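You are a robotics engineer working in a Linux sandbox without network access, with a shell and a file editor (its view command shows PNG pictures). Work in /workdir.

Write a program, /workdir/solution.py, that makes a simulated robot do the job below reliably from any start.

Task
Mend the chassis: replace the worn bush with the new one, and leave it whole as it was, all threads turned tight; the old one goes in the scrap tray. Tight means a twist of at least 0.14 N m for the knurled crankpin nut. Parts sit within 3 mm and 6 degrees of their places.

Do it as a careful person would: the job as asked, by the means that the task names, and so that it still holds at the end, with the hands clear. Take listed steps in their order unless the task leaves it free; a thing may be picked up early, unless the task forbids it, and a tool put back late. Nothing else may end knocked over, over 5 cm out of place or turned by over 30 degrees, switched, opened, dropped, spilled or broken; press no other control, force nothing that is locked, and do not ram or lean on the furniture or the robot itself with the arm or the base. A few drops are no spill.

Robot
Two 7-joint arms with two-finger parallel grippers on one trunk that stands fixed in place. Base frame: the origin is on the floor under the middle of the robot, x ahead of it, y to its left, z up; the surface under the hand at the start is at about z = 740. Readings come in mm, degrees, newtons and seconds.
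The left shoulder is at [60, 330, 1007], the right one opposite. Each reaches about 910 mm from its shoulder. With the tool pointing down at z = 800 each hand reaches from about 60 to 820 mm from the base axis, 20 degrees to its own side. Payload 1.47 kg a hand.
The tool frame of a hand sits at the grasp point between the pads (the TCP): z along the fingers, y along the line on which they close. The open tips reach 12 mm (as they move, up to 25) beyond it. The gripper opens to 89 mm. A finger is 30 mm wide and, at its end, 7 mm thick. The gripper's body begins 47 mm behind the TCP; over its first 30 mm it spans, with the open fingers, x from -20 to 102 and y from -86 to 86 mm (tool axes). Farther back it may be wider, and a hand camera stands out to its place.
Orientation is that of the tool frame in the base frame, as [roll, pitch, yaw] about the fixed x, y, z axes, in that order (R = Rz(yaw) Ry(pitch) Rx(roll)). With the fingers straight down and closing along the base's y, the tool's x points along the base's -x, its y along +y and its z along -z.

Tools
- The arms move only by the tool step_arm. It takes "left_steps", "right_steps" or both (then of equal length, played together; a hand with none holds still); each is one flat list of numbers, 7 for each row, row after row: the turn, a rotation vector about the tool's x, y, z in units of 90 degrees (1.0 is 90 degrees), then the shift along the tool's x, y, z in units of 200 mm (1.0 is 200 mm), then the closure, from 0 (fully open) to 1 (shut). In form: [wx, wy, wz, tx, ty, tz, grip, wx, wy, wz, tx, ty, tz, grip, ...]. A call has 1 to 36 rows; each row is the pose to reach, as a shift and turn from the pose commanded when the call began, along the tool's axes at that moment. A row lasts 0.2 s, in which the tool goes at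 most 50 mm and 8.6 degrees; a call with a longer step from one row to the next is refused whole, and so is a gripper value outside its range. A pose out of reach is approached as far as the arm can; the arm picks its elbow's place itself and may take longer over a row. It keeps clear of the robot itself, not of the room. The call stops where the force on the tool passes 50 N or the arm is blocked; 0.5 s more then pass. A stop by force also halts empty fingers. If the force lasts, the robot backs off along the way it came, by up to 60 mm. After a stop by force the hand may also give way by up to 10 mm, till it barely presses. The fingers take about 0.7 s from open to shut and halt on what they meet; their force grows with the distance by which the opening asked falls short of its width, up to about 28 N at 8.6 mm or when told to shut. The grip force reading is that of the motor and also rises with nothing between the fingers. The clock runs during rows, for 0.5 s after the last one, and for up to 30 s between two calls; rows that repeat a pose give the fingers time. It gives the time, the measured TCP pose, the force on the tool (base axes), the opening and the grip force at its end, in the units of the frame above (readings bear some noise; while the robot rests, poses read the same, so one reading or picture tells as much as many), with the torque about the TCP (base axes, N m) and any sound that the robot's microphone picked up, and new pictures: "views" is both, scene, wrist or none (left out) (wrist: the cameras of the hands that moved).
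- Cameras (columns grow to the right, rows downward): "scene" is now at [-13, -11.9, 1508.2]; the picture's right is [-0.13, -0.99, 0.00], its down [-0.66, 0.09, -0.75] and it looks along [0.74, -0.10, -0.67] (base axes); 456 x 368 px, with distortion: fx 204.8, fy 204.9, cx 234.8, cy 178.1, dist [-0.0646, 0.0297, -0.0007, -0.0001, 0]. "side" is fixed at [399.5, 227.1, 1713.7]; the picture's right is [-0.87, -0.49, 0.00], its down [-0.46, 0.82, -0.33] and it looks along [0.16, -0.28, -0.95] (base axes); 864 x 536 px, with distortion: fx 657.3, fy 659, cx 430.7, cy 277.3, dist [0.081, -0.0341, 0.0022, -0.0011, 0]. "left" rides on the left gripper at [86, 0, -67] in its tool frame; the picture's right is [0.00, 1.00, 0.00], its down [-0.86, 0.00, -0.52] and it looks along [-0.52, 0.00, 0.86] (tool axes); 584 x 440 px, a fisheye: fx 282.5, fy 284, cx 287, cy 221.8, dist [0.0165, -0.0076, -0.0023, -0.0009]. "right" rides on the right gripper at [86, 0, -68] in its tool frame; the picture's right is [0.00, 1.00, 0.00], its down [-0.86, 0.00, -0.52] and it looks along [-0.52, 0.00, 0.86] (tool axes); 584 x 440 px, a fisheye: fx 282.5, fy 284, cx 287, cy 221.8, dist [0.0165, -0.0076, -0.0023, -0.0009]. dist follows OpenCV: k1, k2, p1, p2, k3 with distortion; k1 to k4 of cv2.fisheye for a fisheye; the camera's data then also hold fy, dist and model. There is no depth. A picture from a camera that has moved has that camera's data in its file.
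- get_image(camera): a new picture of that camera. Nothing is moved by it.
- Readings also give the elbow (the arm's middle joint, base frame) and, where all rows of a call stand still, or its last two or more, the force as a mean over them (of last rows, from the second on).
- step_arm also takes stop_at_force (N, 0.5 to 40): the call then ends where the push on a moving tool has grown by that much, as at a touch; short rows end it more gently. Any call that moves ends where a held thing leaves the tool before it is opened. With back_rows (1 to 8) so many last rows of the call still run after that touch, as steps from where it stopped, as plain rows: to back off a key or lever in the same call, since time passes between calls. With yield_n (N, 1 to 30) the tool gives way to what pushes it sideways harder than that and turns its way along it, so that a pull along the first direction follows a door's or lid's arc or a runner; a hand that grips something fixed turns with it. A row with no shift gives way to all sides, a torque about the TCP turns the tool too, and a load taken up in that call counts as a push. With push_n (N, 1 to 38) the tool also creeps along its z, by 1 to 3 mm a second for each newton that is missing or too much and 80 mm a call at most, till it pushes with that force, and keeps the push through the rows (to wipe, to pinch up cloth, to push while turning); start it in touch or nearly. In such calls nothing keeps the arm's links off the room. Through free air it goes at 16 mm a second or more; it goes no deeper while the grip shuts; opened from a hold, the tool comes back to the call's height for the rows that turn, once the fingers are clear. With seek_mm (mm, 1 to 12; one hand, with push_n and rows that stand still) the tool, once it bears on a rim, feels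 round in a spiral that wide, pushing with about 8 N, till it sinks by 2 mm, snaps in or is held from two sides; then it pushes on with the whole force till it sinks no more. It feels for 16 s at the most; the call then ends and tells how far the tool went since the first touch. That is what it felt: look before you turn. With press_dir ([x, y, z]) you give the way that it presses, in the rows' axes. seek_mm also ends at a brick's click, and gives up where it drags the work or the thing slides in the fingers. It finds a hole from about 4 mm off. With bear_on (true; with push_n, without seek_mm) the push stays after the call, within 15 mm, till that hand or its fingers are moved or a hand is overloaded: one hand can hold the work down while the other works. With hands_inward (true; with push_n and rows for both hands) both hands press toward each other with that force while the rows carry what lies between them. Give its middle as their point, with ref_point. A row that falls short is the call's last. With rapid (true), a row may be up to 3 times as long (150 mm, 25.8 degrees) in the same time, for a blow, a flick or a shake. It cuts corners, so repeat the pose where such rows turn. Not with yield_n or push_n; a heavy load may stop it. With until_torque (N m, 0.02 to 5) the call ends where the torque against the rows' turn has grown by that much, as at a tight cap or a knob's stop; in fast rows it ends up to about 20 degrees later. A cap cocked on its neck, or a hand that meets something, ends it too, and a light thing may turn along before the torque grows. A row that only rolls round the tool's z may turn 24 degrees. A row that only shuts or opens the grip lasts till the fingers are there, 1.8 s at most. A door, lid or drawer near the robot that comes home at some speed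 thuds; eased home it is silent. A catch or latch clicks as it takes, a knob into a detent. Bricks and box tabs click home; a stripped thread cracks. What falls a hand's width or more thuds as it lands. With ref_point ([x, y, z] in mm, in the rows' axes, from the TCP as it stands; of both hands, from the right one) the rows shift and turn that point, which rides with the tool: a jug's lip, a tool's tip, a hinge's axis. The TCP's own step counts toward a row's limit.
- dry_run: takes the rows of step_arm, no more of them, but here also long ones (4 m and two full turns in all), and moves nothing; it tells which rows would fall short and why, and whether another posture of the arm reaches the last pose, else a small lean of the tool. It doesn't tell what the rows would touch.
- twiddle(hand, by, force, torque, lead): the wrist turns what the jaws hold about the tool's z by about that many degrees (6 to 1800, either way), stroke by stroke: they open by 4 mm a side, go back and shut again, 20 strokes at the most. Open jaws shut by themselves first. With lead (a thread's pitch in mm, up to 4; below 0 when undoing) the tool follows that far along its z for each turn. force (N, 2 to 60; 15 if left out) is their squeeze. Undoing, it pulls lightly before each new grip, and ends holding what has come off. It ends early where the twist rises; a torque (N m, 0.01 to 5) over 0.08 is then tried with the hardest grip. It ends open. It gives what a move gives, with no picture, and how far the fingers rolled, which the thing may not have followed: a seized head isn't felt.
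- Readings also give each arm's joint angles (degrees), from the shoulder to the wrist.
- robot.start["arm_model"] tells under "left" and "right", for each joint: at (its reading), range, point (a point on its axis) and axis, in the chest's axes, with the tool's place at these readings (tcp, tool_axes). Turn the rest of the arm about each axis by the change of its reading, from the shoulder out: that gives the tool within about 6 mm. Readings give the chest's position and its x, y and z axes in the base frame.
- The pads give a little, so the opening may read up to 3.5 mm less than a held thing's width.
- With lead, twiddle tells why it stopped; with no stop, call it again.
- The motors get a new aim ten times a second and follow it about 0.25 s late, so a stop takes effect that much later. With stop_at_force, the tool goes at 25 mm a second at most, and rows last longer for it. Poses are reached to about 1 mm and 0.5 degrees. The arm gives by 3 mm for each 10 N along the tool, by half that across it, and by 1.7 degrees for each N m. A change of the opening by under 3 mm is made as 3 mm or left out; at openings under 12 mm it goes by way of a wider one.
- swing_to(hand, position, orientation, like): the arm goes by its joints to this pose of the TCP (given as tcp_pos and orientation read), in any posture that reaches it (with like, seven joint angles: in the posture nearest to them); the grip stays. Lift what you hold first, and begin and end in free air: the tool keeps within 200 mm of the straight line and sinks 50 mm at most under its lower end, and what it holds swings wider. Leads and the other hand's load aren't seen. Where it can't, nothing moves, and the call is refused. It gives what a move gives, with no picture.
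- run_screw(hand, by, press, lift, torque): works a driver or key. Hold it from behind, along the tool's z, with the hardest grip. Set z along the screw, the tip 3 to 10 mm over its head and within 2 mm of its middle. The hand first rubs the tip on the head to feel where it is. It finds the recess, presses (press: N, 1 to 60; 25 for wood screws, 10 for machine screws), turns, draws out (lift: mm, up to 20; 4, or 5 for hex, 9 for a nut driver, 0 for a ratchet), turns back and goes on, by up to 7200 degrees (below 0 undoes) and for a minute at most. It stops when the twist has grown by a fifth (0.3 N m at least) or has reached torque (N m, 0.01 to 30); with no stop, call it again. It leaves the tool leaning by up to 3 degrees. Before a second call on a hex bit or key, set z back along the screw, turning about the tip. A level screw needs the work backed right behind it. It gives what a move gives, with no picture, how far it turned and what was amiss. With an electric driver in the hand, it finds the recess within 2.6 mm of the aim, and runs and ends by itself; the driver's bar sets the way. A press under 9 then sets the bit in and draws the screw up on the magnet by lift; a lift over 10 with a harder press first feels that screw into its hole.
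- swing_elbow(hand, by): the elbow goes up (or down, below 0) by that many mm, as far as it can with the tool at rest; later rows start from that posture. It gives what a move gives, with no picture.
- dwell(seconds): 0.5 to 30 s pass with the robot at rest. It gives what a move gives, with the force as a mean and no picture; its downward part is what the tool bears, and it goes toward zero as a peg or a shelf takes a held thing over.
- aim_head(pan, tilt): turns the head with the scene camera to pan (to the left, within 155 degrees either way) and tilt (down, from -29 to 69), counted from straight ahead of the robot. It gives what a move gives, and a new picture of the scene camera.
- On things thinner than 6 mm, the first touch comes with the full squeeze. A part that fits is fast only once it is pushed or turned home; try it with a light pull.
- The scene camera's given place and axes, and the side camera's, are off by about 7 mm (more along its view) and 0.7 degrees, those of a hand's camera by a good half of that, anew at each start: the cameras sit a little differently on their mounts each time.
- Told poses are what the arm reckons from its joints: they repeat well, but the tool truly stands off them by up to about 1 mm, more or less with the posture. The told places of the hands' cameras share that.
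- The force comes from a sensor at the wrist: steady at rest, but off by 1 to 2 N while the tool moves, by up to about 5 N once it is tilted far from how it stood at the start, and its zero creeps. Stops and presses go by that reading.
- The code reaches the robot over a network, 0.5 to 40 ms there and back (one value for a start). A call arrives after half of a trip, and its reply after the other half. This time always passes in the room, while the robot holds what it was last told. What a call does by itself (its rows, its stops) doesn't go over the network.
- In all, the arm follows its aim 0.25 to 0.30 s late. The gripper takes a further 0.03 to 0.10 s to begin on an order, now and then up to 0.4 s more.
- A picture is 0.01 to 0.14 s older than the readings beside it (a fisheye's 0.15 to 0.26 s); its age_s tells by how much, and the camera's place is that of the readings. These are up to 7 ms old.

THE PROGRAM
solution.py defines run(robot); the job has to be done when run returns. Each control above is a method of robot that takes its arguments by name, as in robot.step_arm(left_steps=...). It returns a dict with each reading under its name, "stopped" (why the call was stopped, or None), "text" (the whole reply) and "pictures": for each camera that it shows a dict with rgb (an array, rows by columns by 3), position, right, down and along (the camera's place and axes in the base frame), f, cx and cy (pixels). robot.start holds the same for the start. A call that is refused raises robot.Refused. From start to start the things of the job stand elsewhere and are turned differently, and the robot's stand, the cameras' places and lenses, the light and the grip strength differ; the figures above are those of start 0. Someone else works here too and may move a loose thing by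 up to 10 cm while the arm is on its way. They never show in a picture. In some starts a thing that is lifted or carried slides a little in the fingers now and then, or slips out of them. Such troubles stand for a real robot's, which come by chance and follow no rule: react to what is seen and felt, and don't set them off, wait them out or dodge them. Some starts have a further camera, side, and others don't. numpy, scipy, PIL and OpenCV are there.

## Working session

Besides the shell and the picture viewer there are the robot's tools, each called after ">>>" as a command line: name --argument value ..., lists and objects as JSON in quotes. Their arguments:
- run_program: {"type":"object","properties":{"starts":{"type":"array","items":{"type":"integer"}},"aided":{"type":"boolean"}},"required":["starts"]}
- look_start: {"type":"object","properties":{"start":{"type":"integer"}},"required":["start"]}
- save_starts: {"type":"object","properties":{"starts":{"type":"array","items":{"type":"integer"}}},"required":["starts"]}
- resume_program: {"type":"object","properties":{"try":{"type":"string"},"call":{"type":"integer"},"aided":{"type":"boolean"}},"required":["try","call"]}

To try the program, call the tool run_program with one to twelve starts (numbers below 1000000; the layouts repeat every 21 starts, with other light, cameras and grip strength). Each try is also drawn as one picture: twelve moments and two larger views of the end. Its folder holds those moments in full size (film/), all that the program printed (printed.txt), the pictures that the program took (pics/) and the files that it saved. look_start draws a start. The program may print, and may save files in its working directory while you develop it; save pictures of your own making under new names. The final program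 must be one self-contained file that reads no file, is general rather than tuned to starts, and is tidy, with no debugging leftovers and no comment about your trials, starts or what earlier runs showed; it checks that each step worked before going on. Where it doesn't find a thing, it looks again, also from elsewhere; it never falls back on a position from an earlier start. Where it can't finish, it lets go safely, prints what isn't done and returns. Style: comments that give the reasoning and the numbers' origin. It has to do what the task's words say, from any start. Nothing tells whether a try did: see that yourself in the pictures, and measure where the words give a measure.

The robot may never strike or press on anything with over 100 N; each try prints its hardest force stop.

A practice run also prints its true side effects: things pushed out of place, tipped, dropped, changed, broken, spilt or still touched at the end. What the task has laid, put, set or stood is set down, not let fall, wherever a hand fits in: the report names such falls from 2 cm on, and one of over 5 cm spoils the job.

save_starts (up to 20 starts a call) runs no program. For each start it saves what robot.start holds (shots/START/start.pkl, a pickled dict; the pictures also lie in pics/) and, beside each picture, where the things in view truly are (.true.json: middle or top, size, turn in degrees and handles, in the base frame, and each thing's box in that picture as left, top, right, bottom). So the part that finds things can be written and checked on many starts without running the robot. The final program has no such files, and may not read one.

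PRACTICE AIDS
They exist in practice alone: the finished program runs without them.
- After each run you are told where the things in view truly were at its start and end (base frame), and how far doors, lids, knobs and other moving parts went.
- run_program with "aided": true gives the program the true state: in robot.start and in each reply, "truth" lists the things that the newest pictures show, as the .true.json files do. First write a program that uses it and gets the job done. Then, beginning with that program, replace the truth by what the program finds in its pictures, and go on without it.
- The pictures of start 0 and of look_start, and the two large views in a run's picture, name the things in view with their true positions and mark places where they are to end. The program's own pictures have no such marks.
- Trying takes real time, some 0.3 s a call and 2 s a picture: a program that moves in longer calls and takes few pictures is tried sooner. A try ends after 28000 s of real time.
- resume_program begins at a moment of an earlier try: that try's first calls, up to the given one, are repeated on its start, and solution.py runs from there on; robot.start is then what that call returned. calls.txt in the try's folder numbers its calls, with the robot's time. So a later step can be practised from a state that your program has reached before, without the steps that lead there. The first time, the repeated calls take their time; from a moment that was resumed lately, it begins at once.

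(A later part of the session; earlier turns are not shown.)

```bash
cd /workdir && cat src/d_arm.py
```

```text
# ---------------------------------------------------------------- arms

def tool_axes(yaw, tilt=0.0):
    return Rotation.from_euler("xyz", [180.0, tilt, yaw + 180.0], degrees=True)


def gripper_points(opening):
    """Points (x, y, height over the TCP) on the gripper's underside at yaw 0.

    The body's size is the task's; the fingers flare from their tips up to it.
    The last points lie on the camera's line of sight to the fingertips.
    """
    fingers = [(x, side * (opening / 2 + flare), z) for x in (-17, 0, 17) for side in (-1, 1)
               for flare, z in ((0, -25), (9, -25), (20, 12), (35, 28))]
    body = grid((-41.0, 0.0), (61.0, 86.0), 12.2, 44.0).reshape(-1, 3)
    return np.vstack([fingers, body, np.linspace((-25, 0, -22), (-86, 0, 67), 8)])


class Arm:
    """An arm that works with its fingers down.

    Yaw is 0 with the camera toward the robot, and grows anticlockwise as seen
    from above.  It is not wrapped, since the last joint has end stops.  Tilt
    lowers the camera's side.
    """

    FULL_OPENING = 88.7
    CAMERA = np.array([86.0, 0.0, -67.5])       # in the tool frame, from the task

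    def __init__(self, robot, name):
        self.robot, self.name, self.reply = robot, name, robot.start
        self.side = 1 if name == "left" else -1
        self.shoulder = np.array([60.0, 330.0 * self.side])
        self.closure, self.mount, self.resting = 0.0, np.zeros(6), False
        # The part in the fingers, the TCP's height over its underside, and its
        # turn relative to the hand.
        self.load, self.grasp, self.skew = None, 0.0, 0.0

    def read(self, what):
        return np.array(self.reply[f"{self.name}_{what}"], float)

    @property
    def tcp(self):
        return self.read("tcp_pos")

    @property
    def axes(self):
        return Rotation.from_euler("xyz", self.read("orientation"), degrees=True).as_matrix()

    @property
    def opening(self):
        return float(self.read("width"))

    @property
    def yaw(self):
        rough = self.yaw_at(self.tcp, self.read("joint angles")[6] + 180.0)
        return rough + wrap(self.read("orientation")[2] - 180.0 - rough)

    def yaw_at(self, xy, wind=35.0):
        """The yaw at xy with the last joint wound this far from its lower stop.

        The elbow's place shifts that by up to 30 degrees, so 35 to 305 is safe.
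        """
        return heading(np.subtract(xy[:2], self.shoulder)) + self.side * wind

    def yaws_along(self, xy, turn):
        """The yaws at xy that close the fingers across this heading, least wound first."""
        wind = 35.0 + self.side * (turn - self.yaw_at(xy)) % 180.0
        return [self.yaw_at(xy, each) for each in (wind, wind + 180.0) if each <= 305.0]

    def spare_reach(self, xy, z=CARRY):
        # By the arm's model the wrist is at most 648 mm from the shoulder, and
        # 247 over and 76 behind the TCP; 20 mm keep the elbow from locking.
        return 56.0 + math.sqrt(648.0 ** 2 - (z - 760.0) ** 2) - length(xy - self.shoulder)

    def toward(self, xy, z):
        """The nearest place to xy that the hand reaches at height z."""
        return at(xy + min(self.spare_reach(xy, z), 0.0) * unit(heading(xy - self.shoulder)), z)

    def hold(self, part):
        # The pads turn a part square to themselves.
        self.load, self.grasp = part, self.tcp[2] - part.z
        self.skew = 180.0 * round((part.turn - self.yaw) / 180.0)

    def order(self, control, **arguments):
        """Call one of the robot's controls; returns why it stopped, if it did."""
        try:
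            self.reply = control(**arguments)
        except self.robot.Refused as refusal:
            raise Trouble(f"a move was refused: {refusal}") from None
        self.resting, part = False, self.load
        if part:
            part.xy, part.z, part.turn = self.tcp[:2], self.tcp[2] - self.grasp, self.yaw + self.skew
            if self.opening < part.lie.width - 6.0:
                self.load = None
                part.lose()
                raise Trouble(f"the {part.name} slipped from the fingers")
        return self.reply["stopped"]

    def play(self, rows, views="none", **options):
        """Run rows of (turn, shift, closure)."""
        steps = [float(value) for turn, shift, closure in rows
                 for value in (*np.divide(turn, 90.0), *np.divide(shift, 200.0), closure)]
        self.closure = rows[-1][2]
        return self.order(self.robot.step_arm, **{self.name + "_steps": steps}, views=views, **options)

    def still(self, rows=1, **options):
        return self.play([(np.zeros(3), np.zeros(3), self.closure)] * rows, **options)

    def go(self, place, yaw=None, tilt=0.0, point=np.zeros(3)):
        """Move the TCP, or a point that rides with it (tool axes), through free air.

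        Rows count from the commanded pose; reckoning them from the measured one
        takes out the arm's standing error.
        """
        yaw = self.yaw if yaw is None else yaw
        # A plain roll may be three times as fast as one on the way.
        if abs(yaw - self.yaw) > 70.0:
            self.roll(yaw - self.yaw + self.yaw_at(self.tcp) - self.yaw_at(place))
        begin = np.array([*(self.tcp + self.axes @ point), self.yaw, self.read("orientation")[1]])
        change = np.array([*place, yaw, tilt]) - begin
        count = max(1, math.ceil(length(change[:3]) / 40.0), math.ceil(length(change[3:]) / 7.5))
        rows = []
        for pose in begin + np.outer(np.arange(1, count + 1) / count, change):
            axes = tool_axes(*pose[3:]).as_matrix()
            rows.append((Rotation.from_matrix(self.axes.T @ axes).as_rotvec(degrees=True),
                         self.axes.T @ (pose[:3] - axes @ point - self.tcp), self.closure))
        stopped = self.play(rows)
        if stopped or length(self.tcp + self.axes @ point - place) > 8.0:
            raise Trouble(f"the {self.name} hand fell short of {place.round()}: {stopped or 'out of reach'}")

    def rise(self):
        if self.tcp[2] < CARRY - 5.0:
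            self.go(at(self.tcp, CARRY))

    def roll_rows(self, turn, rise, closure):
        count = max(1, math.ceil(abs(turn) / 23.0))
        return [((0, 0, -wrap(turn * share)), (0, 0, -rise * share), closure)
                for share in np.arange(1, count + 1) / count]

    def roll(self, turn, rise=0.0, hold=0, **options):
        rows = self.roll_rows(turn, rise, self.closure)
        return self.play(rows + rows[-1:] * hold, **options)

    def roll_range(self):
        """The yaws between which the wrist can roll here, 15 short of its stops."""
        middle = self.yaw - self.side * self.read("joint angles")[6]
        return middle - 160.0, middle + 160.0

    def open(self, opening=FULL_OPENING):
        self.load, self.closure = None, max(1.0 - opening / self.FULL_OPENING, 0.0)
        self.still()

    def shut(self):
        self.closure = 1.0
        self.still()

    def shut_on(self, part):
        self.shut()
        if abs(self.opening - part.lie.width) > 2.0:
            raise Trouble(f"the fingers closed to {self.opening:.0f} mm on the {part.name}")

    def regrip(self, turn, opening):
        """Let go, roll by turn, and shut again once the wrist has come to rest."""
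        closure = 1.0 - opening / self.FULL_OPENING
        rows = self.roll_rows(turn, 0.0, closure)
        self.play([(np.zeros(3), np.zeros(3), closure), *rows, rows[-1], (*rows[-1][:2], 1.0)])

    def feel_to(self, z, force=5.0, step=2.0):
        """Go straight up or down to z; True if something stops the hand first.

        A jolt can trip the stop as well, so only two stops at one height count.
        """
        stopped_at = math.inf
        for _ in range(5):
            shift = self.axes.T @ [0.0, 0.0, z - self.tcp[2]]
            count = min(36, math.ceil(length(shift) / step) + 1)
            if not self.play([(np.zeros(3), shift * share, self.closure)
                              for share in np.arange(1, count + 1) / count], stop_at_force=force):
                return False
            if abs(self.tcp[2] - stopped_at) < 1.0:
                break
            stopped_at = self.tcp[2]
        return True

    def look(self):
        """A view from the hand at rest; its picture is up to 0.26 s old."""
        self.still(views="wrist")
        # The camera is placed by the TCP's reading, by which the hand is steered.
        picture = dict(self.reply["pictures"][self.name], position=self.tcp + self.axes @ self.CAMERA)
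        return View(picture, self.mount, (self.tcp, self.axes, self.opening))

    def gauge(self):
        """Measure how far the load has slid down; returns its level offset from the TCP.

        From the camera a shift toward it looks much like a slide.  Only the rod's
        two eyes tell them apart, and round parts were centred when taken.
        """
        view, part = self.look(), self.load
        origin, _, score = part.fit(view, (0 if part.round else 3, 0, 6, 0), rise=-4.0)
        if score < 0.2:
            raise Trouble(f"the {part.name} has shifted in the fingers")
        part.z, self.grasp = origin[2], self.tcp[2] - origin[2]
        return origin[:2] - self.tcp[:2]

    def retire(self):
        """Go to the arm's own side, out of the other's way, with the elbow up.

        Rows may wind the shoulder up and swing the elbow out toward the wall.  A
        swing by the joints undoes that; it starts high, as it may sink by 50 mm.
        """
        if self.resting:
            return
        self.rise()
        if self.tcp[2] < 950.0:
            self.go(self.toward(self.tcp[:2], 960.0))
        rest = [570.0, 360.0 * self.side, 1020.0]
        # By the arm's model these joints reach it with the arm in an upright plane.
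        stopped = self.order(self.robot.swing_to, hand=self.name, position=rest,
                             orientation=[180.0, 0.0, wrap(self.yaw_at(rest) + 180.0)],
                             like=[0.0, 6.0, 0.0, 100.0, 0.0, 73.0, -145.0])
        if stopped:
            raise Trouble(f"the {self.name} hand fell short of its rest: {stopped}")
        self.resting = True
```

```bash
cd /workdir && cat src/e_job.py | head -330
```

```text
# ---------------------------------------------------------------- the job

class Job:
    """The steps of the job.  Each one can be begun again after a Trouble."""

    # Places (x, y to the hand's own side, z) from which a hand overlooks the table.
    LOOKOUTS = [(560, 130, 1020), (420, 300, 1000), (580, 290, 1000), (400, 0, 1000)]

    def __init__(self, robot):
        self.arms = [Arm(robot, "left"), Arm(robot, "right")]
        self.chassis = Thing("chassis", "green", CHASSIS)
        self.tray = Thing("scrap tray", "red", TRAY)
        self.nuts = [Part(side + " nut", "steel", SHOULDER, NUT, NUT_ON_RIM) for side in ("left", "right")]
        self.rod = Part("rod", "steel", ROD_SEAT, ROD)
        self.new = Part("new bush", "brass", SEAT, BUSH, BUSH_OVER)
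        self.worn = Part("worn bush", "dark", SEAT, BUSH, BUSH_OVER)
        self.sound = Part("sound bush", "brass", SEAT, BUSH)
        self.parts = [self.rod, self.new, self.worn, self.sound, *self.nuts]
        # Hubs and crankpins, and whatever else the fingers come upon.
        self.hubs, self.obstacles = [], []

    def others(self, thing):
        return [other for other in (self.chassis, self.tray, *self.parts, *self.obstacles)
                if other is not thing and other.xy is not None]

    def nearest_arm(self, xy):
        return max(self.arms, key=lambda arm: arm.spare_reach(xy))

    def in_tray(self, thing):
        return thing is not self.tray and self.tray.gap(at(thing.xy, TABLE)) < -10.0

    def travel(self, arm, xy, yaw=None, z=CARRY):
        """Take the hand over everything to xy, with the other arm out of its way."""
        for other in self.arms:
            if other is not arm:
                other.retire()
        # The upper arm's roll is zero with the elbow straight up.
        if abs(arm.read("joint angles")[2]) > 65.0 and not arm.load:
            arm.retire()
        arm.rise()
        place = arm.toward(np.array(xy, float), z)
        arm.go(place, arm.yaw_at(place) if yaw is None else yaw)

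    # ------------------------------------------------------------ finding

    def lookouts(self, first):
        for x, y, z in self.LOOKOUTS:
            for arm in sorted(self.arms, key=lambda arm: arm is not first):
                self.travel(arm, (x, y * arm.side), z=z)
                arm.open()
                yield arm.look()

    def ground(self, view, thing, points, level):
        """The points of this level at which the thing's colour can only be its own."""
        steel = thing.colour == "steel"
        if level == WHEEL_TOP:
            # The tyres around the green are steel, too.
            reach = np.min([length(points[..., :2] - hub) for hub in self.hubs], axis=0)
            free = reach < GREEN_RADIUS + (0.0 if steel else 25.0)
        else:
            # The bench ends 460 mm before the hubs and 600 to the side.  From 70 mm
            # behind them stands the leaflet, whose paper has the hue of steel.
            x, y = np.moveaxis(points[..., :2] - self.chassis.xy, -1, 0)
            free = (x > -440.0) & (x < (70.0 if steel else 180.0)) & (np.abs(y) < 560.0)
            free &= ~self.chassis.hides(view, points)
        for other in self.others(thing):
            if other.z > TRAY_FLOOR or other.colour == thing.colour:
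                free &= ~other.hides(view, points)
        return free

    def spot(self, view, thing, anywhere=False, level=TABLE):
        """Look for a loose thing by colour and plan; True if its place was renewed."""
        # Near its last place means as far as someone may have moved it.
        centre, half = (self.chassis.xy, 560.0) if anywhere else (thing.xy, thing.radius + 125.0)
        points = grid(centre, half, 2.5, level + thing.height * 0.6)
        share, xy, turn = thing.match(
            points, view.tint(thing.colour, points) * self.ground(view, thing, points, level))
        if share < 0.5:
            return False
        thing.xy, thing.z = xy, level
        if not thing.round:
            thing.turn = turn
        if self.tray.xy is not None and self.in_tray(thing):
            thing.z = TRAY_FLOOR
        return True

    def hunt(self, thing):
        """Look for the thing all over the bench; True once it is found."""
        return any(self.spot(view, thing, anywhere=True)
                   for view in self.lookouts(self.nearest_arm(thing.xy)))

    def look_at(self, xy, wind=35.0):
        arm = self.nearest_arm(xy)
        self.travel(arm, xy, arm.yaw_at(xy, wind))
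        arm.open(60.0)
        return arm.look()

    def survey(self):
        """Find the chassis, the new bush and the tray to within a centimetre."""
        for arm in self.arms:
            arm.retire()
        self.chassis.xy = self.new.xy = self.tray.xy = None
        for view in self.lookouts(self.arms[0]):
            if self.chassis.xy is None and not self.find_chassis(view):
                continue
            if all([thing.xy is not None or self.spot(view, thing, anywhere=True)
                    for thing in (self.new, self.tray)]):
                return
        raise Trouble("the chassis, the new bush and the tray are not all to be seen")

    def find_chassis(self, view):
        wheels = Thing("wheels", "green", WHEELS)
        wheels.turn = 90.0      # so that the turn found points to the robot's left
        points = grid((600.0, 0.0), (260.0, 520.0), 4.0, WHEEL_TOP)
        share, xy, turn = wheels.match(points, view.tint("green", points))
        rims = np.vstack([ring(GREEN_RADIUS, 0.0, x=x, spacing=5.0) for x in (-100.0, 100.0)])
        middle, turn, score = fit_level(view, rims, at(xy, WHEEL_TOP), turn, (12, 12, 0, 5), "green")
        # One wheel alone has a share of 0.36, and both in full view twice that.
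        if share > 0.45 and score > 0.2:
            self.chassis.xy, self.chassis.turn = middle[:2], turn
        return self.chassis.xy is not None

    def calibrate(self):
        """Measure each crankpin with the hand that will work on it."""
        chassis, found = self.chassis, []
        wheels = [(chassis.xy - WHEELBASE / 2 * unit(inward), inward)
                  for inward in (chassis.turn + 180.0, chassis.turn)]
        for nut, (hub, inward) in zip(self.nuts, wheels):
            nut.arm = self.nearest_arm(hub)
            found.append(self.circle(nut.arm, hub, inward))
        for arm in self.arms:
            if all(nut.arm is not arm for nut in self.nuts):
                self.circle(arm, *max(wheels, key=lambda wheel: arm.spare_reach(wheel[0])))
        self.hubs, pins = np.swapaxes(found, 0, 1)
        if abs(length(pins[0] - pins[1]) - WHEELBASE) > 3.0:
            raise Trouble("the crankpins as measured are not a rod's length apart")
        chassis.xy, chassis.turn = self.hubs.mean(axis=0), heading(pins[0] - pins[1])
        self.rod.home, self.rod.home_turn = pins.mean(axis=0), chassis.turn
        self.rod.arm = self.nearest_arm(self.rod.home)
        self.rod.settle()
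        for nut, hub, pin in zip(self.nuts, self.hubs, pins):
            nut.home = pin
            nut.settle()
            self.obstacles += [Thing("hub", "steel", HUB, hub), Thing("crankpin", "steel", CRANKPIN, pin)]

    def circle(self, arm, hub, inward):
        """Fit the camera's mount to views from all sides; returns (hub, crankpin).

        A wrong mount shifts the wheel to opposite sides in opposite views, and
        differently at different heights, which tells the two apart.
        """
        # On the near side of the hub the camera swings clear of what stands behind.
        centre = hub - [THROW, 0.0]
        self.travel(arm, centre + 80.0 * unit(inward), z=950.0)
        arm.open()
        views = [arm.look()]
        self.travel(arm, centre, z=865.0)
        views.append(arm.look())
        for _ in range(3):
            arm.roll(90.0 * arm.side)
            views.append(arm.look())
        arm.go(arm.toward(centre - [50.0, 0.0], 920.0))
        views.append(arm.look())
        arm.roll(-270.0 * arm.side)
        arm.mount, hub, pin = adjust(views, arm.mount, hub, inward)
        return hub, pin

    def tell_bushes_apart(self):
        """With the rod off: the worn bush is the dark one, the other is still brass."""
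        flange = ring(17.0, 4.0)[:, :3]
        brass = [self.look_at(nut.home).tint("brass", flange + at(nut.home, SEAT)).mean()
                 for nut in self.nuts]
        if abs(brass[0] - brass[1]) < 0.25:
            raise Trouble("the two bushes look alike")
        duller, brighter = (self.nuts[index] for index in np.argsort(brass))
        for bush, nut in ((self.worn, duller), (self.new, duller), (self.sound, brighter)):
            bush.home, bush.arm = nut.home, nut.arm
        self.worn.settle()
        self.sound.settle()

    # ------------------------------------------------------------ handling

    def clearance(self, part, xy, z, yaw):
        """The least gap between other things and the gripper, on the part at xy, z."""
        points = gripper_points(part.lie.width + 14.0) @ turned(yaw).T + at(xy, z + part.lie.grasp)
        # The tray is hollow, and the leaflet stands as little as 70 mm behind the hubs.
        gaps = [np.abs(other.gap(points)) if other is self.tray else other.gap(points)
                for other in self.others(part)]
        return min(np.min(gaps), self.chassis.xy[0] + 70.0 - points[:, 0].max())

    def grasp_yaw(self, arm, part, xy, z):
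        """The yaw with room for the gripper that has the camera most toward the robot."""
        if part.round and part.lie is not NUT_ON_RIM:
            yaws = [arm.yaw_at(xy, wind) for wind in range(35, 306, 10)]
        else:
            yaws = arm.yaws_along(xy, part.turn)
        if part.on_pin:
            return yaws[0]
        return max(yaws, key=lambda yaw: min(self.clearance(part, xy, z, yaw), 12.0))

    def take(self, arm, part):
        """Close the fingers on the part, where it is seen to lie now."""
        yaw = self.grasp_yaw(arm, part, part.xy, part.z)
        self.travel(arm, part.xy, yaw)
        arm.open(part.lie.width + 14.0)
        if not part.on_pin:
            if not self.spot(arm.look(), part):
                self.hunt(part)
                raise Trouble(f"the {part.name} was no longer in its place")
            if arm.spare_reach(part.xy) < -10.0:
                raise Trouble(f"the {part.name} has left the {arm.name} hand's reach")
            yaw = self.grasp_yaw(arm, part, part.xy, part.z)
            if length(part.xy - arm.tcp[:2]) > 8.0 or abs(yaw - arm.yaw) > 10.0:
                arm.go(at(part.xy, CARRY), yaw)
            # At this height the tips still clear the tray's rim.
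            arm.go(at(part.xy, part.z + part.lie.grasp + 35.0), yaw)
            part.unsure = True
        # A hand knows its own crankpin better than one picture could tell it.
        if not (part.on_pin and part.round and arm is part.arm):
            turn = part.turn
            if part.measure(arm.look()) < 0.2:
                raise Trouble(f"the {part.name} does not show under the fingers")
            yaw += part.turn - turn
        arm.go(at(part.xy, arm.tcp[2]), yaw)
        z = part.z + part.lie.grasp
        if arm.feel_to(z, step=4.0) and arm.tcp[2] > z + 1.5:
            raise Trouble(f"the fingers met something over the {part.name}")
        arm.shut_on(part)
        part.unsure = False

    def lift(self, arm, part):
        self.take(arm, part)
        arm.hold(part)
        if part.on_pin:
            # 10 N is well over the rod's weight, and well under what the pads hold.
            if arm.feel_to(STUD_TOP + arm.grasp + 6.0, force=10.0, step=3.0):
                arm.feel_to(part.seat + arm.grasp)
                raise Trouble(f"the {part.name} sticks on its pin")
            part.on_pin = False
        else:
            # A part may lie with its edge under a wheel; it is drawn out first.
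            ways = [unit(angle) for angle in range(0, 360, 15)]
            gaps = [self.chassis.gap(at(part.xy + 12.0 * way, TABLE + 40.0)) for way in ways]
            if part.round and max(gaps) < part.radius + 16.0:
                arm.go(arm.tcp + [0.0, 0.0, 3.0])
                arm.go(arm.tcp + at(15.0 * ways[np.argmax(gaps)], 0.0))
        arm.rise()

    def set_down(self, arm, part, floor):
        """Lower the part until it bears, and only then let go."""
        z = floor + arm.grasp
        arm.go(at(arm.tcp, z + 38.0))
        # It may have slid down by up to 9 mm and still be held.
        if not arm.feel_to(z - 8.0, step=3.0) or arm.tcp[2] > z + 9.0:
            self.obstacles.append(Thing("obstacle", None, [(0, 0, 0, 20, 30)], part.xy))
            raise Trouble(f"the {part.name} came to bear at the wrong height")
        arm.open(arm.opening + 14.0)
        part.z = floor
        arm.rise()

    def free_place(self, part, near, arms, room):
        """A place on the table, near a given one, with that much room around the part."""
        places = grid((430.0, 50.0), (120.0, 340.0), 20.0, TABLE).reshape(-1, 3)
        places = places[np.min([arm.spare_reach(places[:, :2]) for arm in arms], axis=0) > 30.0]
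        spine = np.linspace(-1, 1, 9)[:, None] * at(unit(part.turn), 0.0) * part.boxes[0, 1]
        gaps = np.min([other.gap(places[:, None] + spine).min(axis=1)
                       for other in self.others(part)], axis=0)
        return places[np.argmax(4.0 * np.minimum(gaps, room) - length(places[:, :2] - near))][:2]

    def put_aside(self, arm, part, near, also_for=(), wind=None, room=90.0):
        """Set the held part down where the table is seen to be free.

        90 mm around it leave room for the upright gripper at any yaw.
        """
        for _ in range(3):
            place = self.free_place(part, near, (arm, *also_for), room)
            if wind:
                yaw = arm.yaw_at(place, wind)
            else:
                yaw = self.grasp_yaw(arm, part, place, TABLE) if part.round else arm.yaw
            self.travel(arm, place, yaw)
            view = arm.look()
            for thing in (self.tray, *self.parts):
                if thing.xy is not None and thing.z == TABLE and view.shows(at(thing.xy, TABLE)):
                    self.spot(view, thing)
            if length(self.free_place(part, near, (arm, *also_for), room) - place) < 45.0:
                break
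        self.set_down(arm, part, TABLE)

    def park(self, arm, part):
        # A nut goes to its own side, so that the two are not mixed up.
        self.put_aside(arm, part, part.home + 0.6 * (part.home - self.rod.home) * (part in self.nuts))

    def fetch(self, part, goal, arms):
        """Lift the part with one of these arms that also reaches the goal."""
        arm = max(arms, key=lambda arm: min(arm.spare_reach(goal), arm.spare_reach(part.xy)))
        if min(arm.spare_reach(goal), arm.spare_reach(part.xy)) < -10.0:
            # No hand reaches both, so the part changes hands in the table's middle.
            arm, helper = max(arms, key=lambda arm: arm.spare_reach(goal)), self.nearest_arm(part.xy)
            self.lift(helper, part)
            self.put_aside(helper, part, (part.home[0], 0.0), [arm])
        self.lift(arm, part)
        return arm

    def put_on_pin(self, part, floor):
        """Carry the part to its home and slide it down to floor, where it is still held."""
        arm = self.fetch(part, part.home, [part.arm])
        if part.lie.flips:
            self.flip(arm, part)
        # The rod goes back the same way round.
        yaw = arm.yaw_at(part.home) if part.round else min(
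            arm.yaws_along(part.home, part.home_turn),
            key=lambda yaw: abs(wrap(yaw + arm.skew - part.home_turn)))
        self.travel(arm, part.home, yaw)
        offset = arm.gauge()
        arm.go(at(part.home - offset, STUD_TOP + arm.grasp + 9.0), yaw)
        for _ in range(3):
            arm.feel_to(floor + arm.grasp - 12.0, force=6.0)
            # A part that has slid once more stops the hand early, too.
            if part.z > floor + 2.5:
                arm.gauge()
            if part.z < floor + 2.5:
                return
            arm.still(8, push_n=8.0, seek_mm=4.0)
        part.unsure = True
        raise Trouble(f"the {part.name} does not slide on to its pin")

    def leave_seated(self, part):
```

```bash
cd /workdir && cat src/e_job.py | tail -n +331
```

```text
        """Let go of the part, and see that it is down on its seat."""
        arm = part.arm
        arm.open(part.lie.width + 12.0)
        part.settle()
        for yaw in (None if part.round else arm.yaw, arm.yaw_at(part.home, 125.0)):
            self.travel(arm, part.home, yaw)
            arm.open(60.0)
            # A part has half a millimetre of play; its height then shows to 2 mm.
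            origin, _, score = part.fit(arm.look(), (0.4, 0.4, 9, 0), rise=6.0)
            if score > 0.15 and origin[2] < part.seat + 3.0:
                return
        part.settle(max(origin[2], part.seat))
        raise Trouble(f"the {part.name} is not seen on its seat")

    # ------------------------------------------------------------ after a fall

    def find_again(self):
        """See where and how each part lies that has fallen, or was not as expected."""
        for part in self.parts:
            if not part.unsure:
                continue
            part.lose()
            last = part.xy
            if not self.spot(self.look_at(last), part):
                if length(last - part.home) < 8.0 and self.felt_on_pin(part):
                    continue
                # On a wheel its height is unsure; two opposite views make up for that.
                places = [part.xy for wind in (35.0, 215.0)
                          if self.spot(self.look_at(last, wind), part, level=WHEEL_TOP)]
                if places:
                    part.xy = np.mean(places, axis=0)
                    self.rescue(part)
                if not self.hunt(part):
                    raise Trouble(f"the {part.name} is nowhere to be seen")
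            # Outlines score 0.26 and more on a part that lies level.
            if part.tell_lie([self.look_at(part.xy, wind) for wind in (35.0, 125.0)]) < 0.22:
                self.rescue(part)
            part.unsure = False

    def felt_on_pin(self, part):
        """Whether the fingers find that the part has fallen straight on to its pin."""
        part.settle(THREAD_TOP if part in self.nuts else None)
        try:
            self.take(part.arm, part)
        except Trouble:
            part.lose()
        self.let_go()
        return part.on_pin

    def rescue(self, part):
        """Take up a part that lies askew, by a wide grip, so that it can be laid flat."""
        arm, place = self.nearest_arm(part.xy), part.xy
        part.lay(part.lie._replace(width=2 * part.boxes[:, 3].max(), grasp=27.0))
        self.travel(arm, place, self.grasp_yaw(arm, part, place, part.z))
        arm.open(part.lie.width + 18.0)
        arm.feel_to(part.z + 27.0, step=3.0)
        arm.shut()
        if arm.opening < 3.0 or arm.feel_to(arm.tcp[2] + 30.0, force=10.0, step=3.0):
            self.obstacles.append(Thing("look-alike", part.colour, [(0, 0, 0, 6, part.z + 8 - TABLE)], place))
            raise Trouble(f"the fingers did not find the {part.name} where it seemed to be")
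        # It may yet swivel to its thinnest side, and hang lower than the fingertips.
        part.lay(part.lie._replace(width=9.0))
        part.z = arm.tcp[2] - 32.0
        arm.hold(part)
        raise Trouble(f"the {part.name} lay askew")

    def flip(self, arm, part):
        """Right the held part: take it with the hand leaning one way, set it down leaning the other.

        By the arm's model, leaning across the arm (wind 80) from the posture of
        its rest keeps the wrist 170 mm over the table, and off its joints' stops.
        """
        self.put_aside(arm, part, (420.0, 100.0 * arm.side), wind=80.0, room=150.0)
        place, yaw, width = part.xy, arm.yaw, part.lie.width
        arm.retire()
        self.travel(arm, place, yaw)
        part.unsure = True
        for tilts, heights in part.lie.flips:
            # The part is held at the point that keeps the fingers' lowest corner
            # (15 mm aside from their middle) 1.2 mm over the table at both tilts.
            down = np.array([unit(90.0 - tilt) for tilt in tilts])
            x, z = np.linalg.solve(down, np.abs(down) @ [15.0, tip_reach(width)] + 1.2 - heights)
            point = np.array([x, 0.0, z])
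            arm.go(at(place, TABLE + heights[0] + 12.0), yaw, tilts[0], point)
            arm.feel_to(arm.tcp[2] - 12.0)
            arm.shut_on(part)
            arm.hold(part)
            for tilt in tilts:
                arm.go(at(place, TABLE + 35.0), yaw, tilt, point)
            arm.feel_to(arm.tcp[2] - 40.0 + heights[1])
            arm.open(width + 10.0)
            arm.go(at(place, TABLE + heights[1] + 12.0), yaw, tilts[1], point)
        part.lose()
        raise Trouble(f"the {part.name} had to be turned over")

    # ------------------------------------------------------------ threads

    def stroke(self, nut, way, **options):
        """Turn the nut through the wrist's whole range: way 1 undoes, -1 tightens.

        Returns why it stopped short, if it did.
        """
        def height(turn):
            return float(np.clip(nut.z + PITCH * turn / 360.0, SHOULDER, THREAD_TOP))

        arm = nut.arm
        begin, end = arm.roll_range()[::way]
        arm.regrip(begin - arm.yaw, NUT.width + 10.0)
        if abs(arm.opening - NUT.width) > 2.0:
            raise Trouble(f"the {nut.name} is not between the fingers")
        begin = arm.yaw
        stopped = arm.roll(end - begin, height(end - begin) - nut.z, **options)
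        nut.z = height(arm.yaw - begin)
        return stopped

    def comes_off(self, nut):
        """Pull lightly; True if the nut leaves its stud, and is then held."""
        arm, z = nut.arm, nut.arm.tcp[2]
        if arm.feel_to(STUD_TOP + NUT.grasp + 3.0, force=6.0, step=1.5):
            arm.open(NUT.width + 10.0)
            arm.go(at(nut.home, z))
            return False
        nut.on_pin, nut.z = False, nut.z + arm.tcp[2] - z
        arm.hold(nut)
        return True

    def remove_nut(self, nut):
        if not nut.on_pin:
            return
        self.take(nut.arm, nut)
        # The thread's six turns take seven strokes.
        for _ in range(14):
            self.stroke(nut, 1)
            if nut.z == THREAD_TOP and self.comes_off(nut):
                return self.park(nut.arm, nut)
        raise Trouble(f"the {nut.name} does not come off")

    def fit_nut(self, nut):
        arm = nut.arm
        if nut.on_pin:
            self.travel(arm, nut.home)
        else:
            self.put_on_pin(nut, THREAD_TOP)
            # Both faces look alike, but upside down a nut slides over the thread.
            if nut.z < (SHOULDER + THREAD_TOP) / 2:
                nut.lay(NUT_OVER)
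                self.flip(arm, nut)
        arm.open(NUT.width + 12.0)
        nut.settle(nut.z if nut.on_pin else THREAD_TOP)
        # With the fingers open the hand takes up its place on the stud's axis.
        arm.go(at(nut.home, nut.z + NUT.grasp - 1.0))
        for _ in range(10):
            if self.stroke(nut, -1, until_torque=0.1) and self.tighten(nut):
                return self.leave_seated(nut)
        if self.comes_off(nut):
            nut.lay(NUT_OVER)
            self.flip(arm, nut)
        raise Trouble(f"the {nut.name} does not get tight")

    def tighten(self, nut):
        """Turn on in small steps; True once the wrist bears enough twist."""
        arm = nut.arm
        arm.open(NUT.width + 10.0)
        arm.roll(np.mean(arm.roll_range()) + 50.0 - arm.yaw, hold=1)
        idle = arm.read("moment")[2]
        arm.shut_on(nut)
        twists = []
        # The twist grows by about 0.006 N m a degree once the nut bears.
        for _ in range(20):
            arm.roll(-4.0, hold=2)
            twists.append(arm.read("moment")[2] - idle)
            if np.mean(twists[-2:]) >= TIGHT and len(twists) > 1:
                return True
        # Weak pads slip before that, at a twist which is then enough or not.
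        return np.mean(twists[-5:]) >= TIGHT_ENOUGH

    # ------------------------------------------------------------ steps

    def remove_rod(self):
        if self.rod.on_pin:
            self.lift(self.rod.arm, self.rod)
            self.park(self.rod.arm, self.rod)

    def scrap_worn_bush(self):
        tray, worn = self.tray, self.worn
        if not self.in_tray(worn):
            self.put_in_tray(self.fetch(worn, tray.xy, self.arms), worn)
        view = self.look_at(tray.xy)
        seen = all(self.spot(view, thing) or self.hunt(thing) for thing in (tray, worn))
        if not (seen and self.in_tray(worn)):
            raise Trouble("the worn bush is not seen in the tray")

    def put_in_tray(self, arm, part):
        tray = self.tray
        for _ in range(3):
            self.travel(arm, tray.xy, self.grasp_yaw(arm, part, tray.xy, TRAY_FLOOR))
            if not self.spot(arm.look(), tray):
                break
            if length(tray.xy - arm.tcp[:2]) < 12.0:
                return self.set_down(arm, part, TRAY_FLOOR)
        self.park(arm, part)
        self.hunt(tray)
        raise Trouble("the tray was no longer in its place")

    def fit(self, part):
        self.put_on_pin(part, part.seat)
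        self.leave_seated(part)

    def steps(self):
        yield "finding the things", self.survey
        yield "measuring the chassis", self.calibrate
        for nut in self.nuts:
            yield f"taking off the {nut.name}", lambda nut=nut: self.remove_nut(nut)
        yield "taking off the rod", self.remove_rod
        yield "picking out the worn bush", self.tell_bushes_apart
        yield "putting the worn bush in the tray", self.scrap_worn_bush
        yield "fitting the new bush", lambda: self.fit(self.new)
        yield "fitting the rod", lambda: self.fit(self.rod)
        for nut in self.nuts:
            yield f"tightening the {nut.name}", lambda nut=nut: self.fit_nut(nut)

    def let_go(self):
        """Put down what is held, or open where it is borne, and rise."""
        for arm in self.arms:
            if arm.load and not arm.load.on_pin:
                self.park(arm, arm.load)
            elif arm.tcp[2] < CARRY - 5.0:
                arm.open(max(arm.opening + 4.0, 38.0))
                arm.rise()


def attempt(*actions):
    """Run the actions in turn, afresh after each Trouble; False if that is given up."""
    for _ in range(10):
        try:
            for action in actions:
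                action()
            return True
        except Trouble as trouble:
            print(f"Trouble: {trouble}.")
    return False


def run(robot):
    job = Job(robot)
    steps = list(job.steps())
    while steps and attempt(job.let_go, job.find_again, steps[0][1]):
        steps.pop(0)
    attempt(job.let_go, *(arm.retire for arm in job.arms))
    print("Not done: " + ", ".join(name for name, _ in steps) + "." if steps else "The chassis is mended.")
```

```bash
cd /workdir && cat debug.py && cat x4.py && cat lg.sh && ls runs | tail -30
```

```text
# ================= development only
import pickle, time as _time
np.set_printoptions(suppress=True, linewidth=200, precision=1)
_log = open('log.txt', 'w'); _n = [0]; _looks = []; _truth = {}; _job = [None]; _t0 = _time.time()
def log(*a):
    print(*a, file=_log, flush=True)
def _fmt(t): return f"{t['name'][:9]}{[int(x) for x in t['centre']]}y{t['yaw']:.0f}t{t['tilt']}".replace(' ', '')
_play = Arm.order
def play(self, control, **options):
    import sys
    f = sys._getframe(2); names = []; views = options.get('views', 'none')
    while f and f.f_code.co_name != 'attempt' and len(names) < 5:
        names.append(f.f_code.co_name); f = f.f_back
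    _n[0] += 1
    try:
        return _play(self, control, **options)
    finally:
        r = self.reply
        log(f"{_n[0]} {r['time_s']:.0f}s {self.name[0]} {'<'.join(names[:3])} p={self.tcp} yaw={self.yaw:.0f} j7={self.read('joint angles')[6]:.0f} j3={self.read('joint angles')[2]:.0f} F={self.read('wrist_force')} Mz={self.read('moment')[2]:.2f} w={self.opening} g={self.read('gripper_force')} {(r['stopped'] or '')[:190]}")
        for l in r['text'].split('\n'):
            if not l.startswith(('left_','right_','chest','head pan','time_s','stopped in')) and 'joints allow' not in l and l.strip(): log('    |', l[:300])
        if views != 'none' and r.get('truth'):
            log('    T', *[_fmt(t) for t in r['truth'] if 'centre' in t and ('bush' in t['name'] or 'nut' in t['name'] or 'rod' in t['name'] or 'tray' in t['name'])])
Arm.order = play
_look = Arm.look
def look(self):
    v = _look(self); v.n = _n[0]
    _looks.append(dict(n=_n[0], arm=self.name, tcp=self.tcp, axes=self.axes, opening=self.opening, mount=self.mount, truth=self.reply.get('truth'), load=self.load and self.load.name, grasp=getattr(self, 'grasp', None)))
    pickle.dump(_looks, open('looks.pkl', 'wb'))
    return v
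Arm.look = look
def _trace(cls, name, after):
    old = getattr(cls, name)
    def new(self, *a, **k):
        r = old(self, *a, **k); log('   ', name, after(self, r, *a)); return r
    setattr(cls, name, new)
_trace(Thing, 'match', lambda s, r, *a: f"{s.name} share={r[0]:.2f} {r[1]} {r[2]:.0f}")
_trace(Part, 'fit', lambda s, r, v, spans, *a: f"{s.name} score={r[2]:.2f} {np.round(r[0],2).tolist()} dz={r[0][2]-s.z:.1f} turn={r[1]:.2f} spans={spans}")
_trace(Part, 'tell_lie', lambda s, r, *a: f"{s.name} {s.lie.outline.__name__} {s.xy} {s.turn} score={r:.2f}")
_trace(Job, 'circle', lambda s, r, arm, *a: f"{arm.name} pin={np.round(r[1],2).tolist()} hub={r[0]} mount={np.round(arm.mount,2).tolist()}")
_trace(Job, 'find_chassis', lambda s, r, *a: f"{r} {s.chassis.xy} {s.chassis.turn:.1f}")
_print = print
def print(*a, **k):
    if 'file' in k: return _print(*a, **k)
    _print(f'[{_n[0]}]', *a); log('!!!', *a)
_run = run
def run(robot):
    _run(robot); _print('calls', _n[0], 'real', round(_time.time() - _t0))

def run(robot):
    """Drop tests: each part is dropped near the chassis once, then has to be found and fitted again."""
    job = Job(robot)
    rng = np.random.default_rng(7 + int(abs(robot.start['left_tcp_pos'][0]*10 + robot.start['right_tcp_pos'][1]*1000)))
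    A = lambda f: attempt(job.let_go, job.find_again, f)
    def drop(part, key):
        arm = part.arm
        arm.rise()
        d = rng.choice([0, 10, 20, 25, 30, 35, 40]); a = 180 + rng.uniform(-70, 70); moving = rng.random() < .3 and d >= 10
        arm.load = None
        c = 1 - (part.lie.width + 14) / 88.7
        if moving:
            arm.go(arm.tcp + at((d - 10) * unit(a), 0))
            arm.play([(np.zeros(3), arm.axes.T @ at(k * 30 * unit(a), 0), c) for k in (1, 2, 3)])
        else:
            arm.go(arm.tcp + at(d * unit(a), 0)); arm.open(part.lie.width + 14)
        part.xy = arm.tcp[:2]; part.lose()
        ts = [t for t in robot.get_image(camera=arm.name).get('truth') or [] if key in t['name'] and 'centre' in t]; _n[0] += 1
        print('DROP', part.name, d, 'moving' if moving else '', [(np.array(t['centre']) - at(part.home, 740), t['tilt']) for t in ts])
    def off(nut):
        job.take(nut.arm, nut)
        for _ in range(8):
            job.stroke(nut, 1)
            if nut.z == THREAD_TOP and job.comes_off(nut): break
    def test(part, key, lift, after):
        if not A(lift): return False
        drop(part, key)
        ok = A(after); print('RESULT', part.name, ok)
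        if not ok: part.unsure = False
        return True
    def retake(part):
        if part.on_pin and part in job.nuts: return job.remove_nut(part)
        arm = job.fetch(part, part.home, [part.arm])
        if part.lie.flips: job.flip(arm, part)
        job.park(arm, part)
    A(job.survey); A(job.calibrate)
    for nut in job.nuts: test(nut, 'nut', lambda: off(nut), lambda: retake(nut))
    test(job.rod, 'rod', lambda: job.lift(job.rod.arm, job.rod), lambda: retake(job.rod))
    A(job.tell_bushes_apart)
    test(job.worn, 'worn', lambda: job.lift(job.worn.arm, job.worn), job.scrap_worn_bush)
    def bring():
        arm = job.fetch(job.new, job.new.home, [job.new.arm]); job.travel(arm, job.new.home)
    test(job.new, 'new', bring, lambda: job.fit(job.new))
    attempt(job.let_go, *(arm.retire for arm in job.arms))
#!/bin/bash
# lg.sh try from to : compact log
awk -v a=$2 -v b=$3 '/^[0-9]+ /{n=$1} n>=a&&n<=b' runs/$1/log.txt | sed -E 's/stopped in row ([0-9]+) \([a-z]+ hand\): /STOP\1 /; s/the force on the tool changed.*/force/; s/ j7=[-0-9]+ j3=[-0-9]+//; s/ g=[0-9.]+//; s/\[ +/[/g; s/ +/ /g' | cut -c1-${4:-200}
019_start27
019_start30
019_start33
019_start35
019_start36
019_start37
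019_start39
019_start40
020_start0
020_start1
020_start11
020_start12
020_start13
020_start14
020_start15
020_start16
020_start4
020_start6
020_start8
020_start9
021_start0
021_start1
021_start12
021_start13
021_start14
021_start17
021_start4
021_start6
021_start8
021_start9
```

```bash
cd /workdir && cat lk.py && ./lg.sh 021_start0 55 100 170 | grep -v "^ [|T]" | head -80
```

```text
# helpers to load the looks of a try
from dev import *
def looks(tr):
    L=pickle.load(open(f'runs/{tr}/looks.pkl','rb')); out={}
    fs=[f for f in sorted(glob.glob(f"runs/{tr}/pics/*.png")) if '/000_' not in f][-len(L):]
    for l,f in zip(L,fs):
        l['file']=f; out[l['n']]=l
    return out
def view(l):
    p=load(l['file']); p['position']=l['tcp']+l['axes']@Arm.CAMERA
    return View(p,l['mount'],(l['tcp'],l['axes'],l['opening']))
def tr(l,name): return [t for t in (l['truth'] or []) if name in t['name'] and 'centre' in t]
def crop(v,p,half=40,sc=5,label=''):
    return overlay(v,[np.array([p],float)],half,sc,label=label)
55 122s l regrip<stroke<off p=[658.8 79.7 849.6] yaw=17 F=[-0.5 -0.5 -0.2] Mz=-0.04 w=26.0 
56 125s l roll<stroke<off p=[658.7 80.3 850.5] yaw=337 F=[-0.4 0.1 0.2] Mz=0.00 w=26.0 
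57 127s l feel_to<comes_off<off p=[658.5 80.1 859. ] yaw=337 F=[-0.5 -0.3 -0.4] Mz=-0.01 w=26.0 
58 128s l go<rise<drop p=[659. 80.1 874.6] yaw=337 F=[-0.6 -0.4 -0.7] Mz=-0.01 w=26.0 
59 128s l go<drop<test p=[632.2 95.2 873.9] yaw=337 F=[-0.7 0. -0.9] Mz=0.00 w=26.0 
60 129s l still<open<drop p=[633. 95.4 875. ] yaw=337 F=[-0.2 -0.1 -0.2] Mz=0.00 w=40.0 
!!! DROP left nut 30 [(array([-62.5, 33.3, 6. ]), 180), (array([0.5, -199.7, 82. ]), 0)]
62 133s l roll<go<travel p=[633.1 95.9 874.7] yaw=13 F=[-0.5 -0.1 -0.2] Mz=0.00 w=40.0 
63 134s l go<travel<look_at p=[633.1 95.7 874.5] yaw=13 F=[-0.7 -0.2 -0.1] Mz=0.01 w=40.0 
64 135s l still<open<look_at p=[633. 95.6 875.5] yaw=13 F=[-0.5 0.3 -0.1] Mz=-0.01 w=60.1 
65 136s l still<look<look p=[633. 95.6 875.3] yaw=13 F=[-0.5 0. 0.2] Mz=-0.01 w=60.1 
 match left nut share=0.98 [595.5 112.9] 0
66 137s l go<travel<look_at p=[595.4 112.5 874.5] yaw=13 F=[-0.3 0.1 -0.4] Mz=0.00 w=60.1 
67 138s l still<open<look_at p=[595.2 112.4 874.4] yaw=13 F=[-0.8 0.1 0.1] Mz=0.00 w=60.1 
68 138s l still<look<look p=[595.3 112.4 874.4] yaw=13 F=[-0.8 0.3 -0.2] Mz=0.00 w=60.1 
69 140s l roll<go<travel p=[595.5 112.9 874.5] yaw=103 F=[-0.5 0.2 0.2] Mz=0.01 w=60.1 
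70 140s l go<travel<look_at p=[595.4 112.6 874.8] yaw=103 F=[-0.5 0.1 -0.6] Mz=0.00 w=60.1 
71 141s l still<open<look_at p=[595.5 112.6 874.7] yaw=103 F=[-0.1 0.2 0. ] Mz=0.00 w=60.1 
72 142s l still<look<look p=[595.5 112.6 874.7] yaw=103 F=[-0.6 0.1 -0.2] Mz=0.00 w=60.1 
 fit left nut score=0.37 [595.28, 111.98, 740.0] dz=0.0 turn=-23.20 spans=(14, 14, 0, 0)
 fit left nut score=0.40 [595.56, 111.86, 740.0] dz=0.0 turn=-23.20 spans=(14, 14, 0, 0)
 fit left nut score=0.19 [594.1, 111.19, 740.0] dz=0.0 turn=0.00 spans=(14, 14, 0, 0)
 fit left nut score=0.25 [608.1, 97.03, 740.0] dz=0.0 turn=0.00 spans=(14, 14, 0, 0)
 fit left nut score=0.18 [593.51, 112.55, 740.0] dz=0.0 turn=10.00 spans=(14, 14, 0, 0)
 fit left nut score=0.22 [601.74, 113.37, 740.0] dz=0.0 turn=10.00 spans=(14, 14, 0, 0)
 fit left nut score=0.19 [598.0, 113.31, 740.0] dz=0.0 turn=20.00 spans=(14, 14, 0, 0)
 fit left nut score=0.19 [593.1, 101.76, 740.0] dz=0.0 turn=20.00 spans=(14, 14, 0, 0)
 fit left nut score=0.19 [598.22, 114.11, 740.0] dz=0.0 turn=30.00 spans=(14, 14, 0, 0)
 fit left nut score=0.19 [590.86, 106.63, 740.0] dz=0.0 turn=30.00 spans=(14, 14, 0, 0)
 fit left nut score=0.18 [597.88, 114.9, 740.0] dz=0.0 turn=40.00 spans=(14, 14, 0, 0)
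 fit left nut score=0.17 [603.23, 107.81, 740.0] dz=0.0 turn=40.00 spans=(14, 14, 0, 0)
 fit left nut score=0.18 [593.37, 114.48, 740.0] dz=0.0 turn=50.00 spans=(14, 14, 0, 0)
 fit left nut score=0.17 [602.8, 109.01, 740.0] dz=0.0 turn=50.00 spans=(14, 14, 0, 0)
 fit left nut score=0.16 [597.14, 116.98, 740.0] dz=0.0 turn=60.00 spans=(14, 14, 0, 0)
 fit left nut score=0.20 [598.43, 116.42, 740.0] dz=0.0 turn=60.00 spans=(14, 14, 0, 0)
 fit left nut score=0.16 [588.26, 118.02, 740.0] dz=0.0 turn=70.00 spans=(14, 14, 0, 0)
 fit left nut score=0.20 [604.6, 112.9, 740.0] dz=0.0 turn=70.00 spans=(14, 14, 0, 0)
 fit left nut score=0.17 [592.23, 105.1, 740.0] dz=0.0 turn=80.00 spans=(14, 14, 0, 0)
 fit left nut score=0.20 [596.21, 115.14, 740.0] dz=0.0 turn=80.00 spans=(14, 14, 0, 0)
 fit left nut score=0.19 [591.61, 104.97, 740.0] dz=0.0 turn=90.00 spans=(14, 14, 0, 0)
 fit left nut score=0.20 [595.81, 118.5, 740.0] dz=0.0 turn=90.00 spans=(14, 14, 0, 0)
 fit left nut score=0.18 [592.33, 104.92, 740.0] dz=0.0 turn=100.00 spans=(14, 14, 0, 0)
 fit left nut score=0.20 [595.08, 114.4, 740.0] dz=0.0 turn=100.00 spans=(14, 14, 0, 0)
 fit left nut score=0.17 [592.42, 117.74, 740.0] dz=0.0 turn=110.00 spans=(14, 14, 0, 0)
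 fit left nut score=0.20 [594.58, 114.06, 740.0] dz=0.0 turn=110.00 spans=(14, 14, 0, 0)
 fit left nut score=0.16 [592.68, 118.1, 740.0] dz=0.0 turn=120.00 spans=(14, 14, 0, 0)
 fit left nut score=0.20 [595.11, 110.16, 740.0] dz=0.0 turn=120.00 spans=(14, 14, 0, 0)
 fit left nut score=0.14 [593.02, 109.8, 740.0] dz=0.0 turn=130.00 spans=(14, 14, 0, 0)
 fit left nut score=0.19 [597.92, 121.63, 740.0] dz=0.0 turn=130.00 spans=(14, 14, 0, 0)
 fit left nut score=0.15 [593.3, 110.28, 740.0] dz=0.0 turn=140.00 spans=(14, 14, 0, 0)
 fit left nut score=0.17 [591.9, 114.9, 740.0] dz=0.0 turn=140.00 spans=(14, 14, 0, 0)
 fit left nut score=0.15 [593.46, 110.3, 740.0] dz=0.0 turn=150.00 spans=(14, 14, 0, 0)
 fit left nut score=0.15 [598.72, 108.53, 740.0] dz=0.0 turn=150.00 spans=(14, 14, 0, 0)
 fit left nut score=0.16 [594.6, 110.42, 740.0] dz=0.0 turn=160.00 spans=(14, 14, 0, 0)
 fit left nut score=0.17 [600.3, 108.34, 740.0] dz=0.0 turn=160.00 spans=(14, 14, 0, 0)
 fit left nut score=0.18 [593.94, 110.33, 740.0] dz=0.0 turn=170.00 spans=(14, 14, 0, 0)
 fit left nut score=0.26 [609.39, 104.76, 740.0] dz=0.0 turn=170.00 spans=(14, 14, 0, 0)
 tell_lie left nut nut_outline [595.5 112.9] -23.19999999999999 score=0.39
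73 144s l roll<go<travel p=[595.2 111.9 875.4] yaw=12 F=[-0.3 0.1 -0.1] Mz=0.00 w=60.1 
74 145s l go<travel<take p=[595.4 113.2 874.2] yaw=13 F=[-0.5 0.2 0. ] Mz=0.01 w=60.1 
75 146s l still<open<take p=[595.5 113.2 874.2] yaw=13 F=[-0.1 0.3 -0.3] Mz=0.01 w=40.0 
76 147s l still<look<look p=[595.5 113.3 874.2] yaw=13 F=[-0.2 0.4 -0.3] Mz=0.01 w=40.0 
 match left nut share=0.98 [595.5 112.9] 0
77 148s l go<take<lift p=[596.5 111.9 804.8] yaw=13 F=[-1. 0.3 3.6] Mz=-0.03 w=40.0 
78 149s l still<look<look p=[596.5 112.1 804.7] yaw=13 F=[-1.2 0.3 3.3] Mz=-0.01 w=40.0 
 fit left nut score=0.34 [595.92, 112.53, 740.0] dz=0.0 turn=-23.20 spans=(8, 8, 0, 0)
79 150s l go<take<lift p=[596.4 111.9 804.9] yaw=13 F=[-0.7 -1. 3.5] Mz=-0.02 w=40.0 
80 151s l feel_to<take<lift p=[596.5 112. 805. ] yaw=13 F=[-0.7 0.2 2.4] Mz=-0.01 w=40.0 STOP3 force
81 152s l feel_to<take<lift p=[596.1 112.3 805. ] yaw=13 F=[-0.3 0.4 1.8] Mz=0.00 w=40.0 STOP3 force
!!! Trouble: the fingers met something over the left nut.
82 153s l still<open<let_go p=[594.8 113.3 804.7] yaw=13 F=[-0.5 0.1 0. ] Mz=-0.01 w=44.0 
83 154s l go<rise<let_go p=[595.4 113.3 874.9] yaw=13 F=[-0.5 0.1 -0.1] Mz=-0.01 w=44.0 
84 155s l go<travel<look_at p=[595.3 112.1 875. ] yaw=13 F=[-0.6 0.3 0.1] Mz=-0.02 w=44.0 
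85 156s l still<open<look_at p=[595.6 112.1 874.9] yaw=13 F=[-0.5 0.2 -0.1] Mz=0.00 w=60.1 
86 157s l still<look<look p=[595.6 112.2 875. ] yaw=13 F=[-0.5 0. -0.1] Mz=0.00 w=60.1 
 match left nut share=0.98 [595.9 112.5] 0
87 158s l go<travel<look_at p=[596.7 111.9 875. ] yaw=13 F=[-0.5 0.2 -0.6] Mz=-0.01 w=60.1 
88 158s l still<open<look_at p=[596.6 112.1 874.9] yaw=13 F=[-0.6 0.3 -0.1] Mz=-0.01 w=60.1 
89 159s l still<look<look p=[596.7 112.1 875. ] yaw=13 F=[-0.5 0.1 -0.3] Mz=0.00 w=60.1 
90 161s l roll<go<travel p=[596.3 112.4 874.9] yaw=103 F=[-0.7 0.2 -0.4] Mz=-0.01 w=60.1 
```

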